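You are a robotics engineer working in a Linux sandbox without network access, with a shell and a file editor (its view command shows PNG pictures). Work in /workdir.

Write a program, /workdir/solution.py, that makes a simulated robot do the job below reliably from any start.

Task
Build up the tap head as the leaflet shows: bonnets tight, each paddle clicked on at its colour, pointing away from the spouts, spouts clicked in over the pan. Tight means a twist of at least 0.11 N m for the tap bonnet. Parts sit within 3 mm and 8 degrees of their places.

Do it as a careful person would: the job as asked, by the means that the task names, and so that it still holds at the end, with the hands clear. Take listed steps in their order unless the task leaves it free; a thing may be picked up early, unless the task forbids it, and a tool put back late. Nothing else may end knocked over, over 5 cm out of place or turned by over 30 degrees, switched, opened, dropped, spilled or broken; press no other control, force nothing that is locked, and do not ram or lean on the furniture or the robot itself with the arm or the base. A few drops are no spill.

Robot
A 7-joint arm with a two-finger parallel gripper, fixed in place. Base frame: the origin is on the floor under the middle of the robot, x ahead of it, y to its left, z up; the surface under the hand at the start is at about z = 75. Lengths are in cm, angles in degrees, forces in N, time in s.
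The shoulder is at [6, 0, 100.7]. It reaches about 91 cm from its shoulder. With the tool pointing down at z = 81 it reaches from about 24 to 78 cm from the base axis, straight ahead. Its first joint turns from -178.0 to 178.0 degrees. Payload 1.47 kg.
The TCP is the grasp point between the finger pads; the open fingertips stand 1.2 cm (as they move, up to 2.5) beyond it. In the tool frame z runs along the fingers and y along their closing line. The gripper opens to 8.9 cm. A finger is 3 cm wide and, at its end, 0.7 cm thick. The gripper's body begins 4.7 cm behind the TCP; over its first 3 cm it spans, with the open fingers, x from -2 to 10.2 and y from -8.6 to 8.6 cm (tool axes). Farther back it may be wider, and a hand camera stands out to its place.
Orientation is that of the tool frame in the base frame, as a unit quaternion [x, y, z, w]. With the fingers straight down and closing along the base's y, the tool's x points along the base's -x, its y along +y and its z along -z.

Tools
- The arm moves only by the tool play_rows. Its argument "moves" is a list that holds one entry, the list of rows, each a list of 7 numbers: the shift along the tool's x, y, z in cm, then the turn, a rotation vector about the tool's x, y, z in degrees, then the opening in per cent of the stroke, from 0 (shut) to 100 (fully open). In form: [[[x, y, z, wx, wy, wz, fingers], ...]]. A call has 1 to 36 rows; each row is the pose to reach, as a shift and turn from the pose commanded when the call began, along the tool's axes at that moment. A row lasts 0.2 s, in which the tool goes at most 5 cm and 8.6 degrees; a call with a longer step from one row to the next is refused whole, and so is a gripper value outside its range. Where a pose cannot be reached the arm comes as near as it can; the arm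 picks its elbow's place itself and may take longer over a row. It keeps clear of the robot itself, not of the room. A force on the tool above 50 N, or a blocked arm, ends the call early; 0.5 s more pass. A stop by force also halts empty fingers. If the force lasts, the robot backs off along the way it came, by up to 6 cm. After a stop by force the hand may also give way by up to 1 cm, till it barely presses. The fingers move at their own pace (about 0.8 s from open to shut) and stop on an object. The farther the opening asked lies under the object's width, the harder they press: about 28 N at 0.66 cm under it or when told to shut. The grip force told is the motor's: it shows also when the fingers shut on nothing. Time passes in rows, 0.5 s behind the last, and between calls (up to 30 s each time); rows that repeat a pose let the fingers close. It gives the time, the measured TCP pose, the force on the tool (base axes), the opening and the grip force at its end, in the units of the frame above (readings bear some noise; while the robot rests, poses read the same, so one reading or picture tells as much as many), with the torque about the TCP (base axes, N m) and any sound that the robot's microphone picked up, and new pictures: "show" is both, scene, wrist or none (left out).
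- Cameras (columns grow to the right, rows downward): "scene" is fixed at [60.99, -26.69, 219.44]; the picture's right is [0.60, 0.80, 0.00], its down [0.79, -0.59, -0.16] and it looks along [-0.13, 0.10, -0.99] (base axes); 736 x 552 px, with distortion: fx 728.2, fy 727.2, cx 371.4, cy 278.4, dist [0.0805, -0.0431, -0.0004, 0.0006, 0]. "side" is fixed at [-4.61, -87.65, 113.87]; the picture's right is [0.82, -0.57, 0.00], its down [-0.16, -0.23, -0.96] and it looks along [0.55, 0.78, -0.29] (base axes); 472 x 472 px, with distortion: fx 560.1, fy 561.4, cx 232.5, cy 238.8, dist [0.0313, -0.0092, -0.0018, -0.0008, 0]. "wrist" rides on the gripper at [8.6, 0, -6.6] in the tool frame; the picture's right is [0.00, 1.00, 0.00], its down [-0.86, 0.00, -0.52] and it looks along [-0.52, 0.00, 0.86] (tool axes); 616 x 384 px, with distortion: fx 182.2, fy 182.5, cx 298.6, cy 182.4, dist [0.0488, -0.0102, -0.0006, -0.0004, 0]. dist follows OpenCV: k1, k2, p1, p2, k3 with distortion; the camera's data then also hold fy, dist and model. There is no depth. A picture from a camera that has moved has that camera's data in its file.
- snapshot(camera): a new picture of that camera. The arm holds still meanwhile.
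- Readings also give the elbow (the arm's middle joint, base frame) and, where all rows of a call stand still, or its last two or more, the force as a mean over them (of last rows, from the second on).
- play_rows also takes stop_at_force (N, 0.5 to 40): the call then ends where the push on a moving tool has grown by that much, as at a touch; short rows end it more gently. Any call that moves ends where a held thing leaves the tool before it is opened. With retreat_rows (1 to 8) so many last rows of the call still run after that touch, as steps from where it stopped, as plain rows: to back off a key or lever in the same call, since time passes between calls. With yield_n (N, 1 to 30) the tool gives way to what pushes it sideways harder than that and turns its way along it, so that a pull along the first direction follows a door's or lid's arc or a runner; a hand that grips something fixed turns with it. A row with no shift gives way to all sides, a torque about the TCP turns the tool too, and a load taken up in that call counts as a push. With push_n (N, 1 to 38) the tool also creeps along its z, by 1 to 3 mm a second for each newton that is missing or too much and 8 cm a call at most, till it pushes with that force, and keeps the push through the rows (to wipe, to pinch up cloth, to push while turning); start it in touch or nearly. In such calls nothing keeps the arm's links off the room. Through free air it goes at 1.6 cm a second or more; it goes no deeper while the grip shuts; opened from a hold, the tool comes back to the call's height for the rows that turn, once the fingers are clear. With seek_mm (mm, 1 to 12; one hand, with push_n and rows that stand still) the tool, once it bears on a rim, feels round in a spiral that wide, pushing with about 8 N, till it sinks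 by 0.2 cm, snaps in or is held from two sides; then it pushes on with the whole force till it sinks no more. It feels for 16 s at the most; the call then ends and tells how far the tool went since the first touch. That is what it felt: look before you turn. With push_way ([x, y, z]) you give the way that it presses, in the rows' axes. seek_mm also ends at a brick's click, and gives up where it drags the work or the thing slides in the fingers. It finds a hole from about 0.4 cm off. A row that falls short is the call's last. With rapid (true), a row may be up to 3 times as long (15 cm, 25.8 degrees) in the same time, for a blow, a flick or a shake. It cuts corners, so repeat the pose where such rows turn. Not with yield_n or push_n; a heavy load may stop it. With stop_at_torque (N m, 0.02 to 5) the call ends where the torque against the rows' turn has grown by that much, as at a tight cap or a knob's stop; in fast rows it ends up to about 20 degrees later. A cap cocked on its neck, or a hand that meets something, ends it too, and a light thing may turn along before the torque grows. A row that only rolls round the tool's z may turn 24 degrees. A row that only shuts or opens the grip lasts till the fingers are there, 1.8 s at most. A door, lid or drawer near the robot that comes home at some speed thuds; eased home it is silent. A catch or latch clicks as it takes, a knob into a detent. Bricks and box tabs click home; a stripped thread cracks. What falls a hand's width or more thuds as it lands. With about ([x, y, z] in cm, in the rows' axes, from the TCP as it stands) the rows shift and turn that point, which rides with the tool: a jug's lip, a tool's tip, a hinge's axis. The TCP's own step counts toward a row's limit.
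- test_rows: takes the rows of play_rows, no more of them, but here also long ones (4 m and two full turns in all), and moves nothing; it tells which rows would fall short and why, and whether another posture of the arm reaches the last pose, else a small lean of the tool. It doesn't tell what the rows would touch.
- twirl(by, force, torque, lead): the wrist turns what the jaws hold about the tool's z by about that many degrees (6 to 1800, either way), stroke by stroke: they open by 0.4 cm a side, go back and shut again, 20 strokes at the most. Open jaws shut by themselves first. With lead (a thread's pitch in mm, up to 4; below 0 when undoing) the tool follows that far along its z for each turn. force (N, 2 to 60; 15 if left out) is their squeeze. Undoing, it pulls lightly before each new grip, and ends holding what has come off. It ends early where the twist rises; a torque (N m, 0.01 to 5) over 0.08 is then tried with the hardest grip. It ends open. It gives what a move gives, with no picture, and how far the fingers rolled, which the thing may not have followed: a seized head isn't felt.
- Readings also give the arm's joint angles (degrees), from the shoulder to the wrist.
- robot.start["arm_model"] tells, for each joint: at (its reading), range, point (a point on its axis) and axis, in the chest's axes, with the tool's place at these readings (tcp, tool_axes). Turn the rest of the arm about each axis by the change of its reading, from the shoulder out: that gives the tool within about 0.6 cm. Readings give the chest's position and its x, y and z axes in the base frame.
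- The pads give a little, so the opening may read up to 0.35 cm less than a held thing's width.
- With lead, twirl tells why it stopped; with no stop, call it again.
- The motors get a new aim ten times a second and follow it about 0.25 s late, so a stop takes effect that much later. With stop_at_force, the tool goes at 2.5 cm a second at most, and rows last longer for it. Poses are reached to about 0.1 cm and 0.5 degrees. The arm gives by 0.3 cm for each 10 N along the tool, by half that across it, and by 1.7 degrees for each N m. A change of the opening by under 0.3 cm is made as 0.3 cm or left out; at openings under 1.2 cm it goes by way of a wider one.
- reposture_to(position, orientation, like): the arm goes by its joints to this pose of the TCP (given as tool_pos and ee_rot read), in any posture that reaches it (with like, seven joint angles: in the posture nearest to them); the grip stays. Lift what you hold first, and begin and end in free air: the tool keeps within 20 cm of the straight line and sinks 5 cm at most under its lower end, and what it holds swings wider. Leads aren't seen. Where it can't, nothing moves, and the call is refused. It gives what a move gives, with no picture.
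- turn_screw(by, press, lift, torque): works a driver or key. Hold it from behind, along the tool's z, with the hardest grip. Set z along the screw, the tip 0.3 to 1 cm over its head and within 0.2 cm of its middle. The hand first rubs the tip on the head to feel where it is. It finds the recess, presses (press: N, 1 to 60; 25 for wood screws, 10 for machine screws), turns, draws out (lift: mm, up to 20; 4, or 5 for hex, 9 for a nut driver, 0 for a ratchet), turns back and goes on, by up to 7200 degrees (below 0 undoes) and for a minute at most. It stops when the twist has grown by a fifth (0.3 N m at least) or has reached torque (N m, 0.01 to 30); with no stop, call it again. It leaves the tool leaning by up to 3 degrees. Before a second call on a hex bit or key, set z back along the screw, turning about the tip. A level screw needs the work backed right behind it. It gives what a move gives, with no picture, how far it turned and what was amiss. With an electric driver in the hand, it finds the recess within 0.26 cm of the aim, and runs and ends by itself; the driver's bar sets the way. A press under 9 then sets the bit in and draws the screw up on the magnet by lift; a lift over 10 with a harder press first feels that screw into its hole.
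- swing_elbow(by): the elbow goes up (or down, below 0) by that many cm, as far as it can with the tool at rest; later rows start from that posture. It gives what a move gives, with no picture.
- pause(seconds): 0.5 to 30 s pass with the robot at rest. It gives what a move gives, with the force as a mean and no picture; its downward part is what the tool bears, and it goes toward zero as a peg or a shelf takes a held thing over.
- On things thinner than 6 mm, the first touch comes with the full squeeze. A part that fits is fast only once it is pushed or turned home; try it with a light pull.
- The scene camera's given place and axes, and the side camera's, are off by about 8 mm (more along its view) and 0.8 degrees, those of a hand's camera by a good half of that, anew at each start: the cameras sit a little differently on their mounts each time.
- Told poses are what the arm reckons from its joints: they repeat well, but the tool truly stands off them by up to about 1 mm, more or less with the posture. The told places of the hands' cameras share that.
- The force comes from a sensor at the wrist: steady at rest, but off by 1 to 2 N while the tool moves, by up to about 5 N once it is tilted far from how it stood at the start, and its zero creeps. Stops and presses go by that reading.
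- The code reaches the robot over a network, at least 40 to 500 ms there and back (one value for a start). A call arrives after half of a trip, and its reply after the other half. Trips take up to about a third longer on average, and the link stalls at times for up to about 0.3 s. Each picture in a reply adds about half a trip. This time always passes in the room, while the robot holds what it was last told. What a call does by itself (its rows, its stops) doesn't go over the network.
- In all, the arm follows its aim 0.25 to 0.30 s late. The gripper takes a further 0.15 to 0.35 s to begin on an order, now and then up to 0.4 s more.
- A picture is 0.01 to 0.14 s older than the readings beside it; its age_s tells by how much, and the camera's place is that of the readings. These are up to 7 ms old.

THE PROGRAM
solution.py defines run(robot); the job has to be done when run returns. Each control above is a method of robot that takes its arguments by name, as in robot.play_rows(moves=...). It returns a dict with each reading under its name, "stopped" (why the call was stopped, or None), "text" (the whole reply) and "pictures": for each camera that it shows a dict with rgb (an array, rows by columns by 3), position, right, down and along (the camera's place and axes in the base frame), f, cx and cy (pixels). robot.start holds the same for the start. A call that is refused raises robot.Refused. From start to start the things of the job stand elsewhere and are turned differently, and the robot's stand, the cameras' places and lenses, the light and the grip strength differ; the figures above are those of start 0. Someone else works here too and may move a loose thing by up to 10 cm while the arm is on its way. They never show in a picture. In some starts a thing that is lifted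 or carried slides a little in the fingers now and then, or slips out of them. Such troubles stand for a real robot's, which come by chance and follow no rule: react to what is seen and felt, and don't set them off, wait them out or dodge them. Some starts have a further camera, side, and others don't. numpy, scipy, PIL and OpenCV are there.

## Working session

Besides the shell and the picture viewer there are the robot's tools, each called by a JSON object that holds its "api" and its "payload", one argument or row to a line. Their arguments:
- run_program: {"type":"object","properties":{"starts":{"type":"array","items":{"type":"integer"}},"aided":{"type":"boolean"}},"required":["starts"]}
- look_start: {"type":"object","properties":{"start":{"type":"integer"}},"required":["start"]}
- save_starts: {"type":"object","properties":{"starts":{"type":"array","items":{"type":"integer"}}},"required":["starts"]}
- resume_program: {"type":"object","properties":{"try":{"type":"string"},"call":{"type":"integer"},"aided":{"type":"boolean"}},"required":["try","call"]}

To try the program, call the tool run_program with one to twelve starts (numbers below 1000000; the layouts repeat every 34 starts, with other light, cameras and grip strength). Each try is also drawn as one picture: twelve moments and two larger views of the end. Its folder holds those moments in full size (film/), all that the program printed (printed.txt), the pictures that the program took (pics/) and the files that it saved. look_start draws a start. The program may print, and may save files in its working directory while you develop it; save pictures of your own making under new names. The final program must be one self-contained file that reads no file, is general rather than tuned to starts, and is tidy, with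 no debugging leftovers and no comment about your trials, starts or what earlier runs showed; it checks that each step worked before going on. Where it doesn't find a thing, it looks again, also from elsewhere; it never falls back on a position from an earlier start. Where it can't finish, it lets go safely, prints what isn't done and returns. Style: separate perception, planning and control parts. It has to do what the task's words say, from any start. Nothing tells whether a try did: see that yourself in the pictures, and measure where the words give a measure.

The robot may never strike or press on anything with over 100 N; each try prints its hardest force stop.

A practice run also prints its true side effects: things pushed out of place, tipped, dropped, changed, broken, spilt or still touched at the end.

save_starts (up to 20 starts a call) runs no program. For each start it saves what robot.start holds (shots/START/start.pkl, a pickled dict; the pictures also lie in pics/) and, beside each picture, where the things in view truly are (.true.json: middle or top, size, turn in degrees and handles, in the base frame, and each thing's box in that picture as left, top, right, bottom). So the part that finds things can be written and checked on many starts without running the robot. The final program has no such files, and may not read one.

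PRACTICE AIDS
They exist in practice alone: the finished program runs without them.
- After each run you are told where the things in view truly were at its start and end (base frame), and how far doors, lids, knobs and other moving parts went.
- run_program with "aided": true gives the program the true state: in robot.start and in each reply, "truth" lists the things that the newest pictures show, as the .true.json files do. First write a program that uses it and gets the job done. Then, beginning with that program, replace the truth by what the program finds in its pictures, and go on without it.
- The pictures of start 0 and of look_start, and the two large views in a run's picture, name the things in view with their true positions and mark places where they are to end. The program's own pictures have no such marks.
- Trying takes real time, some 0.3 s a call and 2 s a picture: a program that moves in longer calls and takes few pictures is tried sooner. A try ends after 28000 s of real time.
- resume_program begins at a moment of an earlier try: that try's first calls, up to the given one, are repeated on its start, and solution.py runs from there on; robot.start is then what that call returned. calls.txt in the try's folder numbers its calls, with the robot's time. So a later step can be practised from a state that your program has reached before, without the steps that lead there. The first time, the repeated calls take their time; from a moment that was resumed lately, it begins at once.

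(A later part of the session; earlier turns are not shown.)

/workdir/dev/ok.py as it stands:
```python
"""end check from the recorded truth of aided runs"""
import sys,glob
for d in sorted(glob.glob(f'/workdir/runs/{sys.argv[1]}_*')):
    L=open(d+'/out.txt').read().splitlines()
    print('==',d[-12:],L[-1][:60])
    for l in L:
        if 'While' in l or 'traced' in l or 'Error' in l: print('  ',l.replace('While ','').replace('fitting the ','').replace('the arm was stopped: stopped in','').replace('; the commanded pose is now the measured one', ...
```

{"api": "run_program", "payload": {
  "starts": [230,231,233,234,189,188,210,232],
  "aided": true
}}

```text
start 230: the program ran to its end; ended at 1497 s after 704 calls; force stops 0; side effects: none; picture: runs/040_start230/film.png
truly, at the start (base frame, cm): drip pan middle [41.2, 16.8, 76.0], turned -88.0 degrees; drip grille middle [40.1, -9.6, 76.6], turned -95.0 degrees; tap plunger middle [69.4, 19.9, 77.3], turned 172.0 degrees; tap spring middle [73.4, -0.3, 75.7], turned -112.0 degrees; tap plunger middle [51.0, 34.2, 77.3], turned -134.0 degrees; tap spring middle [68.3, 34.9, 75.7], turned -159.0 degrees; tap plunger middle [40.9, 35.3, 77.3], turned -96.0 degrees; tap spring middle [65.4, 18.0, 75.7], turned 116.0 degrees; tap bonnet middle [55.8, 35.5, 75.9], turned 146.0 degrees; red tap paddle middle [52.1, -32.0, 76.0], turned -172.0 degrees; spout middle [53.7, -20.8, 79.3], turned -9.0 degrees; tap bonnet middle [62.8, 37.1, 75.9], turned -136.0 degrees; yellow tap paddle middle [64.9, -34.2, 76.0], turned -168.0 degrees; spout middle [59.6, -21.7, 79.3], turned -9.0 degrees; tap bonnet middle [73.8, 10.9, 75.9], turned 53.0 degrees; blue tap paddle middle [71.0, -30.5,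 76.0], turned 18.0 degrees
truly, at the end (base frame, cm): drip pan middle [55.3, 1.1, 76.6], turned -90.0 degrees; drip grille middle [55.3, 1.0, 77.6], turned -90.0 degrees; tap plunger middle [65.5, -7.4, 81.9], turned 148.0 degrees; tap plunger middle [65.5, 1.1, 81.9], turned -168.0 degrees; tap spring middle [65.4, 9.6, 81.6], turned 170.0 degrees; tap plunger middle [65.4, 9.6, 81.9], turned -131.0 degrees; tap bonnet middle [65.5, 9.5, 81.9], turned 121.0 degrees; red tap paddle middle [67.3, 9.5, 83.8], turned -90.0 degrees; spout middle [58.7, 0.9, 81.6], turned -88.0 degrees; tap bonnet middle [65.5, 1.0, 81.9], turned -171.0 degrees; yellow tap paddle middle [67.3, 1.1, 83.8], turned -88.0 degrees; spout middle [58.7, -7.5, 81.6], turned -90.0 degrees; tap bonnet middle [65.5, -7.5, 81.9], turned -19.0 degrees; blue tap paddle middle [67.4, -7.6, 83.8], turned -93.0 degrees; spout middle [58.6, 9.5, 81.6], turned -89.0 degrees; spout holder middle [59.8, -18.7, 75.9], turned -99.0 degrees
real 732 cpu 65 | [704] The tap head is built up.

start 231: the program ran to its end; ended at 1252 s after 536 calls; force stops 0; side effects: none; picture: runs/040_start231/film.png
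truly, at the start (base frame, cm): drip pan middle [32.2, 19.5, 76.0], turned -90.0 degrees; drip grille middle [32.4, -11.7, 76.6], turned -73.0 degrees; tap plunger middle [40.4, 18.9, 77.3], turned 47.0 degrees; tap spring middle [26.8, 31.8, 75.7], turned 92.0 degrees; tap plunger middle [29.6, 38.9, 77.3], turned 40.0 degrees; tap spring middle [45.4, 10.0, 76.3], turned 108.0 degrees; tap plunger middle [42.7, 23.0, 77.3], turned 76.0 degrees; tap spring middle [67.6, 35.1, 75.7], turned -35.0 degrees; tap bonnet middle [42.1, 39.5, 75.9], turned -164.0 degrees; red tap paddle middle [43.9, -27.3, 76.0], turned 53.0 degrees; spout middle [42.8, -19.1, 79.3], turned 4.0 degrees; tap bonnet middle [54.9, 38.9, 75.9], turned -159.0 degrees; yellow tap paddle middle [54.2, -36.3, 76.0], turned -175.0 degrees; spout middle [48.8, -18.7, 79.3], turned 4.0 degrees; tap bonnet middle [69.1, 42.8, 75.9], turned 30.0 degrees; blue tap paddle middle [62.9, -32.5, 76.0], turned -110.0 degrees
truly, at the end (base frame, cm): drip pan middle [45.4, 5.9, 76.6], turned -90.0 degrees; drip grille middle [45.3, 6.0, 77.6], turned -90.0 degrees; tap plunger middle [55.5, 6.1, 81.9], turned 84.0 degrees; tap spring middle [55.4, 6.0, 81.5], turned 54.0 degrees; tap plunger middle [55.6, -2.5, 81.9], turned -3.0 degrees; tap spring middle [55.5, 14.6, 81.6], turned 131.0 degrees; tap plunger middle [55.5, 14.6, 81.9], turned 87.0 degrees; tap bonnet middle [55.5, 14.5, 81.9], turned -170.0 degrees; red tap paddle middle [57.3, 14.5, 83.8], turned -91.0 degrees; spout middle [48.7, 5.9, 81.6], turned -88.0 degrees; tap bonnet middle [55.5, -2.5, 81.9], turned 144.0 degrees; yellow tap paddle middle [57.3, 6.1, 83.8], turned -89.0 degrees; spout middle [48.7, -2.5, 81.6], turned -89.0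 degrees; tap bonnet middle [55.5, 6.0, 81.9], turned 6.0 degrees; blue tap paddle middle [57.4, -2.5, 83.8], turned -90.0 degrees; spout middle [48.6, 14.5, 81.6], turned -89.0 degrees
real 582 cpu 31 | [536] The tap head is built up.

start 233: the program ran to its end; ended at 1159 s after 477 calls; force stops 0; side effects: none; picture: runs/040_start233/film.png
truly, at the start (base frame, cm): drip pan middle [32.2, 19.5, 76.0], turned -90.0 degrees; drip grille middle [35.6, -7.4, 76.6], turned 113.0 degrees; tap plunger middle [61.7, 17.4, 77.3], turned 145.0 degrees; tap spring middle [37.8, 29.9, 75.7], turned 27.0 degrees; tap plunger middle [38.8, 12.9, 77.3], turned 141.0 degrees; tap spring middle [33.5, 38.8, 75.7], turned -171.0 degrees; tap plunger middle [60.4, 37.1, 77.3], turned 54.0 degrees; tap spring middle [30.8, 47.2, 75.7], turned 35.0 degrees; tap bonnet middle [47.7, 36.5, 75.9], turned -158.0 degrees; red tap paddle middle [32.3, -24.2, 76.0], turned -139.0 degrees; spout middle [51.9, -19.3, 79.3], turned 6.0 degrees; tap bonnet middle [41.4, 39.4, 75.9], turned -105.0 degrees; yellow tap paddle middle [54.2, -30.7, 76.0], turned 61.0 degrees; spout middle [57.9, -18.6, 79.3], turned 6.0 degrees; tap bonnet middle [61.6, 26.1, 75.9], turned -166.0 degrees; blue tap paddle middle [38.8, -35.8, 76.0], turned -47.0 degrees
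truly, at the end (base frame, cm): drip pan middle [45.2, 6.0, 76.6], turned -90.0 degrees; drip grille middle [45.2, 6.0, 77.6], turned 90.0 degrees; tap plunger middle [55.5, -2.5, 81.9], turned 63.0 degrees; tap spring middle [55.5, -2.5, 81.5], turned 7.0 degrees; tap plunger middle [55.5, 6.0, 81.9], turned 130.0 degrees; tap spring middle [55.5, 6.1, 81.5], turned 142.0 degrees; tap plunger middle [55.4, 14.6, 81.9], turned 32.0 degrees; tap spring middle [55.5, 14.6, 81.6], turned -12.0 degrees; tap bonnet middle [55.5, -2.5, 81.9], turned 163.0 degrees; red tap paddle middle [57.3, 14.6, 83.8], turned -88.0 degrees; spout middle [48.6, 14.5, 81.6], turned -90.0 degrees; tap bonnet middle [55.5, 6.0, 81.9], turned -150.0 degrees; yellow tap paddle middle [57.3, 6.0, 83.8], turned -91.0 degrees; spout middle [48.7, -2.5, 81.6], turned -90.0 degrees; tap bonnet middle [55.5, 14.5, 81.9], turned 49.0 degrees; blue tap paddle middle [57.4, -2.5, 83.8], turned -91.0 degrees
real 529 cpu 25 | [477] The tap head is built up.

start 234: the program ran to its end; ended at 1355 s after 473 calls; force stops 0; side effects: none; picture: runs/040_start234/film.png
truly, at the start (base frame, cm): drip pan middle [41.3, 18.7, 76.0], turned -99.0 degrees; drip grille middle [41.8, -28.8, 76.6], turned 93.0 degrees; tap plunger middle [74.8, 4.1, 77.3], turned -138.0 degrees; tap spring middle [74.1, 9.5, 75.7], turned 20.0 degrees; tap plunger middle [48.6, 12.8, 77.3], turned -166.0 degrees; tap spring middle [49.2, -3.0, 75.7], turned 97.0 degrees; tap plunger middle [68.0, 32.6, 77.3], turned 47.0 degrees; tap spring middle [38.3, 40.3, 75.7], turned -143.0 degrees; tap bonnet middle [43.3, 37.9, 75.9], turned 147.0 degrees; red tap paddle middle [50.3, -31.2, 76.0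], turned -34.0 degrees; spout middle [55.3, -17.8, 79.3], turned 13.0 degrees; tap bonnet middle [50.1, 46.6, 75.9], turned 169.0 degrees; yellow tap paddle middle [59.2, -26.1, 76.0], turned -99.0 degrees; spout middle [61.2, -16.5, 79.3], turned 13.0 degrees; tap bonnet middle [64.3, 38.7, 75.9], turned 21.0 degrees; blue tap paddle middle [72.1, -32.4, 76.0], turned 45.0 degrees
truly, at the end (base frame, cm): drip pan middle [55.2, 6.0, 76.6], turned -90.0 degrees; drip grille middle [55.2, 6.1, 77.6], turned 91.0 degrees; tap plunger middle [65.5, 14.6, 81.9], turned 170.0 degrees; tap spring middle [65.5, 14.6, 81.5], turned 98.0 degrees; tap plunger middle [65.5, -2.4, 81.9], turned 169.0 degrees; tap spring middle [65.6, -2.5, 81.5], turned 84.0 degrees; tap plunger middle [65.5, 6.1, 81.9], turned 33.0 degrees; tap spring middle [65.5, 6.1, 81.5], turned -140.0 degrees; tap bonnet middle [65.5, 6.0, 81.9], turned 106.0 degrees; red tap paddle middle [67.3, 14.5, 83.8], turned -89.0 degrees; spout middle [58.6, 14.5, 81.6], turned -89.0 degrees; tap bonnet middle [65.5, 14.5, 81.9], turned 104.0 degrees; yellow tap paddle middle [67.3, 6.0, 83.8], turned -90.0 degrees; spout middle [58.7, -2.5, 81.6], turned -90.0 degrees; tap bonnet middle [65.5, -2.5, 81.9], turned -14.0 degrees; blue tap paddle middle [67.4, -2.5, 83.8], turned -90.0 degrees
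real 578 cpu 25 | [473] The tap head is built up.

start 189: the program ran to its end; ended at 1183 s after 508 calls; force stops 0; side effects: none; picture: runs/040_start189/film.png
truly, at the start (base frame, cm): drip pan middle [39.9, -9.7, 76.0], turned -141.0 degrees; drip grille middle [14.3, -30.1, 76.6], turned -119.0 degrees; tap plunger middle [57.1, -28.8, 77.3], turned 30.0 degrees; tap spring middle [40.0, -25.7, 76.3], turned 54.0 degrees; tap plunger middle [31.1, -6.3, 77.3], turned -101.0 degrees; tap spring middle [63.8, -15.7, 75.7], turned 13.0 degrees; tap plunger middle [58.6, -25.1, 77.3], turned 115.0 degrees; tap spring middle [48.6, -16.5, 75.7], turned 88.0 degrees; tap bonnet middle [52.6, 2.3, 75.9], turned -140.0 degrees; red tap paddle middle [-0.3, -43.9, 76.0], turned -37.0 degrees; spout middle [17.9, -41.3, 79.3], turned -39.0 degrees; tap bonnet middle [66.6, -21.3, 75.9], turned -137.0 degrees; yellow tap paddle middle [20.1, -60.2, 76.0], turned -47.0 degrees; spout middle [22.6, -45.1, 79.3], turned -39.0 degrees; tap bonnet middle [75.6, -15.3, 75.9], turned 87.0 degrees; blue tap paddle middle [28.4, -66.3, 76.0], turned 177.0 degrees
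truly, at the end (base frame, cm): drip pan middle [36.2, -27.8, 76.6], turned -135.0 degrees; drip grille middle [36.2, -27.8, 77.6], turned -135.0 degrees; tap plunger middle [37.5, -41.1, 81.9], turned -14.0 degrees; tap spring middle [49.5, -29.0, 81.5], turned -143.0 degrees; tap plunger middle [43.5, -35.0, 81.9], turned -129.0 degrees; tap spring middle [37.5, -41.0, 81.6], turned -10.0 degrees; tap plunger middle [49.5, -29.0, 81.9], turned 101.0 degrees; tap spring middle [43.5, -34.9, 81.6], turned -6.0 degrees; tap bonnet middle [49.5, -29.0, 81.9], turned -179.0 degrees; red tap paddle middle [50.8, -30.3, 83.8], turned -136.0 degrees; spout middle [44.7, -24.1, 81.6], turned -135.0 degrees; tap bonnet middle [43.5, -35.0, 81.9], turned -159.0 degrees; yellow tap paddle middle [44.7, -36.4, 83.8], turned -138.0 degrees; spout middle [32.6, -36.2, 81.6], turned -136.0 degrees; tap bonnet middle [37.5, -41.0, 81.9], turned 52.0 degrees; blue tap paddle middle [38.7, -42.4, 83.8], turned -137.0 degrees
real 552 cpu 26 | [508] The tap head is built up.

start 188: the program ran to its end; ended at 1328 s after 549 calls; force stops 0; side effects: none; picture: runs/040_start188/film.png
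truly, at the start (base frame, cm): drip pan middle [35.2, 23.7, 76.0], turned -91.0 degrees; drip grille middle [31.5, -16.0, 76.6], turned -84.0 degrees; tap plunger middle [64.1, 23.5, 77.3], turned -149.0 degrees; tap spring middle [29.2, 1.0, 75.7], turned 118.0 degrees; tap plunger middle [53.8, 45.1, 77.3], turned 90.0 degrees; tap spring middle [70.4, 38.8, 75.7], turned -54.0 degrees; tap plunger middle [60.3, 17.6, 77.3], turned -60.0 degrees; tap spring middle [68.0, 29.7, 75.7], turned 75.0 degrees; tap bonnet middle [34.4, 42.5, 75.9], turned 32.0 degrees; red tap paddle middle [49.5, -33.3, 76.0], turned -140.0 degrees; spout middle [44.5, -20.8, 79.3], turned -1.0 degrees; tap bonnet middle [60.2, 44.1, 75.9], turned -30.0 degrees; yellow tap paddle middle [41.2, -40.9, 76.0], turned -10.0 degrees; spout middle [50.5, -20.9, 79.3], turned -1.0 degrees; tap bonnet middle [45.9, 29.2, 75.9], turned -157.0 degrees; blue tap paddle middle [58.8, -30.3, 76.0], turned 39.0 degrees
truly, at the end (base frame, cm): drip pan middle [45.2, 1.0, 76.6], turned -90.0 degrees; drip grille middle [45.2, 1.0, 77.6], turned -90.0 degrees; tap plunger middle [55.5, 1.1, 81.9], turned -169.0 degrees; tap spring middle [55.5, 1.1, 81.6], turned 120.0 degrees; tap plunger middle [55.4, -7.5, 81.9], turned 15.0 degrees; tap spring middle [55.4, -7.4, 81.6], turned -99.0 degrees; tap plunger middle [55.5, 9.6, 81.9], turned -66.0 degrees; tap spring middle [55.5, 9.6, 81.6], turned 61.0 degrees; tap bonnet middle [55.5, 9.5, 81.9], turned -22.0 degrees; red tap paddle middle [57.3, 9.6, 83.8], turned -89.0 degrees; spout middle [48.7, 1.0, 81.6], turned -89.0 degrees; tap bonnet middle [55.5, -7.5, 81.9], turned 18.0 degrees; yellow tap paddle middle [57.3, 1.0, 83.8], turned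 -90.0 degrees; spout middle [48.7, -7.4, 81.6], turned -91.0 degrees; tap bonnet middle [55.5, 1.0, 81.9], turned 174.0 degrees; blue tap paddle middle [57.4, -7.4, 83.8], turned -89.0 degrees
real 613 cpu 38 | [549] The tap head is built up.

start 210: the program ran to its end; ended at 1215 s after 501 calls; force stops 0; side effects: none; picture: runs/040_start210/film.png
truly, at the start (base frame, cm): drip pan middle [34.6, 21.5, 76.0], turned -88.0 degrees; drip grille middle [35.3, -11.0, 76.6], turned -90.0 degrees; tap plunger middle [37.8, 40.9, 77.3], turned 134.0 degrees; tap spring middle [51.8, 16.2, 76.3], turned 106.0 degrees; tap plunger middle [56.5, 37.5, 77.3], turned -64.0 degrees; tap spring middle [52.0, 38.1, 75.7], turned 49.0 degrees; tap plunger middle [69.7, 17.2, 77.3], turned -148.0 degrees; tap spring middle [43.8, 12.4, 75.7], turned -54.0 degrees; tap bonnet middle [45.9, 39.8, 75.9], turned 64.0 degrees; red tap paddle middle [40.7, -41.2, 76.0], turned -146.0 degrees; spout middle [57.6, -20.7, 79.3], turned 36.0 degrees; tap bonnet middle [65.2, 31.3, 75.9], turned 100.0 degrees; yellow tap paddle middle [61.3, -32.6, 76.0], turned -168.0 degrees; spout middle [62.5, -17.1, 79.3], turned 36.0 degrees; tap bonnet middle [59.0, 46.2, 75.9], turned -107.0 degrees; blue tap paddle middle [75.7, -17.6, 76.0], turned -81.0 degrees
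truly, at the end (base frame, cm): drip pan middle [50.3, 6.0, 76.6], turned -90.0 degrees; drip grille middle [50.3, 6.0, 77.6], turned -90.0 degrees; tap plunger middle [60.5, 6.1, 81.9], turned 93.0 degrees; tap spring middle [60.4, 14.5, 81.6], turned 108.0 degrees; tap plunger middle [60.5, -2.5, 81.9], turned -97.0 degrees; tap spring middle [60.5, 6.1, 81.5], turned 7.0 degrees; tap plunger middle [60.4, 14.5, 81.9], turned 96.0 degrees; tap spring middle [60.5, -2.5, 81.5], turned -67.0 degrees; tap bonnet middle [60.5, 6.0, 81.9], turned 50.0 degrees; red tap paddle middle [62.3, 14.5, 83.8], turned -89.0 degrees; spout middle [53.6, 6.0, 81.6], turned -90.0 degrees; tap bonnet middle [60.5, -2.5, 81.9], turned 66.0 degrees; yellow tap paddle middle [62.3, 6.1, 83.8], turned -89.0 degrees; spout middle [53.7, -2.5, 81.6], turned -90.0 degrees; tap bonnet middle [60.5, 14.5, 81.9], turned -99.0 degrees; blue tap paddle middle [62.4, -2.5, 83.8], turned -90.0 degrees
real 572 cpu 26 | [501] The tap head is built up.

start 232: the program ran to its end; ended at 1230 s after 521 calls; force stops 0; side effects: none; picture: runs/040_start232/film.png
truly, at the start (base frame, cm): drip pan middle [39.4, 29.1, 76.0], turned -85.0 degrees; drip grille middle [37.3, 0.3, 76.6], turned -105.0 degrees; tap plunger middle [64.9, 56.2, 77.3], turned 137.0 degrees; tap spring middle [53.5, 30.5, 75.7], turned 1.0 degrees; tap plunger middle [67.6, 40.9, 77.3], turned -154.0 degrees; tap spring middle [54.0, 50.0, 75.7], turned -172.0 degrees; tap plunger middle [66.7, 14.5, 77.3], turned 145.0 degrees; tap spring middle [69.2, 24.8, 75.7], turned 89.0 degrees; tap bonnet middle [45.2, 47.4, 75.9], turned 68.0 degrees; red tap paddle middle [40.9, -18.7, 76.0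], turned -72.0 degrees; spout middle [51.5, -11.5, 79.3], turned -18.0 degrees; tap bonnet middle [62.2, 43.2, 75.9], turned 107.0 degrees; yellow tap paddle middle [51.6, -28.1, 76.0], turned -68.0 degrees; spout middle [57.3, -13.3, 79.3], turned -18.0 degrees; tap bonnet middle [57.9, 60.3, 75.9], turned 49.0 degrees; blue tap paddle middle [70.2, -21.5, 76.0], turned -94.0 degrees
truly, at the end (base frame, cm): drip pan middle [50.3, 16.1, 76.6], turned -90.0 degrees; drip grille middle [50.3, 16.1, 77.6], turned -90.0 degrees; tap plunger middle [60.4, 7.5, 81.9], turned 125.0 degrees; tap spring middle [60.4, 7.5, 81.6], turned 40.0 degrees; tap plunger middle [60.5, 24.5, 81.9], turned -165.0 degrees; tap spring middle [60.5, 24.6, 81.5], turned 152.0 degrees; tap bonnet middle [60.5, 24.5, 81.9], turned 43.0 degrees; red tap paddle middle [62.3, 24.5, 83.8], turned -90.0 degrees; spout middle [53.6, 16.0, 81.6], turned -89.0 degrees; tap bonnet middle [60.5, 16.0, 81.9], turned 85.0 degrees; yellow tap paddle middle [62.3, 16.0, 83.8], turned -90.0 degrees; spout middle [53.6, 7.5, 81.6], turned -89.0 degrees; tap bonnet middle [60.5, 7.5, 81.9], turned -52.0 degrees; blue tap paddle middle [62.3, 7.6, 83.8], turned -88.0 degrees; spout middle [53.6, 24.5, 81.6], turned -90.0 degrees; spout holder middle [58.1, -10.4, 75.9], turned -107.0 degrees
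real 567 cpu 35 | [521] The tap head is built up.
```

```bash
cd /workdir && python dev/ok.py 040 | cut -c1-220 | head -80; ls src; wc -l src/* solution.py
```

```text
== 040_start188 [549] The tap head is built up.
   [74] grille: the grille is not where it was
   [220] spring of the blue valve: the spring is not where it was
== 040_start189 [508] The tap head is built up.
== 040_start210 [501] The tap head is built up.
== 040_start230 [704] The tap head is built up.
   [120] plunger of the yellow valve:  row 7: the held thing left the tool
   [131]   traced plunger [57.  7. 85.] -> (([54.2, 19.3, 77.3]), 0, 0.51) true ([54.2, 19.2, 77.3], 0)
   [203] spring of the red valve: no free way for the arm
   [300] bonnet of the red valve: the bonnet was not gripped well
   [489] blue paddle:  row 8: the held thing left the tool
   [500]   traced blue paddle [ 71. -24.  90.] -> (([ 72.8, -35. ,  76.1]), 90, 0.8) true ([72.8, -34.6, 76.0], 90)
== 040_start231 [536] The tap head is built up.
   [207] spring of the yellow valve: the spring was not gripped well
== 040_start232 [521] The tap head is built up.
   [98] plunger of the red valve: the plunger is not where it was
== 040_start233 [477] The tap head is built up.
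== 040_start234 [473] The tap head is built up.
00_head.py
05_kinds.py
10_view.py
20_taphead.py
25_fit.py
27_spring.py
30_bench.py
33_stray.py
35_check.py
50_kin.py
55_plan.py
70_arm.py
80_job.py
   146 src/00_head.py
   154 src/05_kinds.py
   161 src/10_view.py
   134 src/20_taphead.py
   116 src/25_fit.py
    72 src/27_spring.py
   447 src/30_bench.py
   122 src/33_stray.py
    69 src/35_check.py
   115 src/50_kin.py
   372 src/55_plan.py
   182 src/70_arm.py
   679 src/80_job.py
  2810 solution.py
  5579 total
```

```bash
cd /workdir && cut -c1-200 runs/040_start230/out.txt | head -90
```

```text
[40] clearing the pocket
[50] fitting the pan
[52]    ends 0.62 0.68
[52]   seen pan 0.62 [-0.01  0.17] [41.22 16.78 74.96]
[55]    ends 0.56 0.55
[55]   seen pan 0.55 [-0.   -0.02] [41.22 16.76 74.96]
[57]   took pan 0 0 5.61 27.8 [ 39.  25.  78.   0.   0. 247.]
[64]   down -0.0
[70]   fitted pan 0.82 [-0.   -0.05  0.  ] 0.0
[70] fitting the grille
[72]    ends 0.56 0.71
[72]   seen grille 0.56 [-0.09  0.01] [40.12 -9.61 74.96]
[75]    ends 0.53 0.7
[75]   seen grille 0.53 [0.01 0.01] [40.13 -9.6  74.96]
[77]   took grille 0 0 0.61 26.9 [ 35. -16.  79.  -0.  -0. 191.]
[84]   down 0.01
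[90]   fitted grille 0.86 [0.05 0.05 0.  ] 0.4
[90] centring the grille
[92]   fitted grille 0.86 [0.05 0.05 0.  ] 0.0
[92] fitting the plunger of the red valve
[94]   seen plunger 0.58 [0.12 0.1 ] [40.96 35.4  74.96]
[97]   seen plunger 0.45 [ 0. -0.] [40.96 35.39 74.96]
[99]   took plunger 0 0 0.57 26.7 [ 50.  45.  80.  -0.  -0. 180.]
[105]   down -0.03
[110] fitting the plunger of the yellow valve
[112]   seen plunger 0.61 [0.03 0.09] [50.96 34.27 74.96]
[115]   seen plunger 0.44 [ 0.01 -0.  ] [50.97 34.27 74.96]
[117]   took plunger 0 0 0.57 27.4 [ 57.  37.  80.  -0.   0. 182.]
[120] While fitting the plunger of the yellow valve: the arm was stopped: stopped in row 7: the held thing left the tool; the commanded pose is now the measured one
[131]   traced plunger [57.  7. 85.] -> (array([54.2, 19.3, 77.3]), 0, 0.51) true ([54.2, 19.2, 77.3], 0)
[158]   seen plunger 0.71 [ 0.   -0.02] [54.17 19.24 75.  ]
[161]   seen plunger 0.71 [ 0.   -0.01] [54.18 19.23 75.  ]
[163]   took plunger 0 0 0.57 26.6 [ 52.  22.  80.  -0.   0. 183.]
[169]   down 0.06
[174] fitting the plunger of the blue valve
[176]   seen plunger 0.63 [ 0.02 -0.02] [69.39 19.98 74.96]
[179]   seen plunger 0.43 [-0.01 -0.01] [69.39 19.96 74.96]
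[181]   took plunger 0 0 0.57 27.0 [ 66.  17.  80.   0.   0. 177.]
[187]   down -0.05
[192] fitting the spring of the red valve
[196]   seen spring 0.86 [0.02 0.03] [68.41 34.99 75.  ]
[199]   seen spring 0.52 [0. 0.] [68.41 34.99 75.  ]
[201]   took spring 0 0 1.45 20.6 [ 72.  29.  78.   0.  -0. 181.]
[203] While fitting the spring of the red valve: no free way for the arm
[237]   seen spring 0.85 [-0.07  0.06] [46.3  35.09 75.  ]
[240]   seen spring 0.52 [0. 0.] [46.3  35.09 75.  ]
[242]   took spring 0 0 1.47 21.4 [ 53.  41.  78.   0.   0. 179.]
[248]   down -0.12
[253] fitting the spring of the yellow valve
[257]   seen spring 0.87 [ 0.13 -0.05] [73.42 -0.37 75.  ]
[260]   seen spring 0.43 [0. 0.] [73.42 -0.37 75.  ]
[262]   took spring 0 0 1.47 21.6 [ 67.  -0.  78.  -0.  -0. 130.]
[268]   down -0.12
[273] fitting the spring of the blue valve
[277]   seen spring 0.94 [0.1  0.04] [65.48 18.01 75.  ]
[280]   seen spring 0.44 [0. 0.] [65.48 18.01 75.  ]
[282]   took spring 0 0 1.47 21.8 [ 62.  17.  78.   0.   0. 253.]
[288]   down -0.13
[293] fitting the bonnet of the red valve
[295]   seen bonnet 0.63 [0.08 0.06] [55.82 35.52 74.96]
[298]   seen bonnet 0.53 [-0.01 -0.01] [55.82 35.51 74.96]
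[300]   took bonnet 0 0 1.81 0.2 [ 61.  35.  78.   0.  -0. 179.]
[300] While fitting the bonnet of the red valve: the bonnet was not gripped well
[326]   seen bonnet 0.65 [0.02 0.09] [49.64 30.48 74.96]
[329]   seen bonnet 0.51 [ 0.   -0.01] [49.64 30.47 74.96]
[331]   took bonnet 0 0 3.19 28.2 [ 53.  35.  78.   0.  -0. 181.]
[337]   down 0.09
[342] tightening the bonnet of the red valve
[350]   rolled 200 None [ 0.01 -0.07 -0.14]
[351]   twirled 1093 the twist at the wrist rose to the torque asked for [ 0.04 -0.02 -0.57]
[355]   top 0.05
[356] fitting the bonnet of the yellow valve
[359]   seen bonnet 0.63 [0.07 0.05] [62.82 37.14 74.96]
[362]   seen bonnet 0.54 [ 0.01 -0.  ] [62.83 37.13 74.96]
[364]   took bonnet 0 0 3.19 27.9 [ 68.  33.  78.  -0.   0. 181.]
[370]   down 0.1
[375] tightening the bonnet of the yellow valve
[383]   rolled 200 None [-0.   -0.14 -0.07]
[384]   twirled 1067 the twist at the wrist rose to the torque asked for [ 0.01 -0.08 -0.43]
[388]   top 0.04
[389] fitting the bonnet of the blue valve
[392]   seen bonnet 0.52 [-0.02 -0.02] [73.76 10.86 74.96]
[395]   seen bonnet 0.46 [0.01 0.01] [73.78 10.87 74.96]
[397]   took bonnet 0 0 3.15 28.3 [ 69.   9.  78.  -0.   0. 214.]
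[403]   down 0.13
[408] tightening the bonnet of the blue valve
[416]   rolled 200 None [-0.07 -0.12 -0.09]
[417]   twirled 1099 the twist at the wrist rose to the torque asked for [-0.06 -0.01 -0.55]
[421]   top 0.06
[422] fitting the red paddle
```

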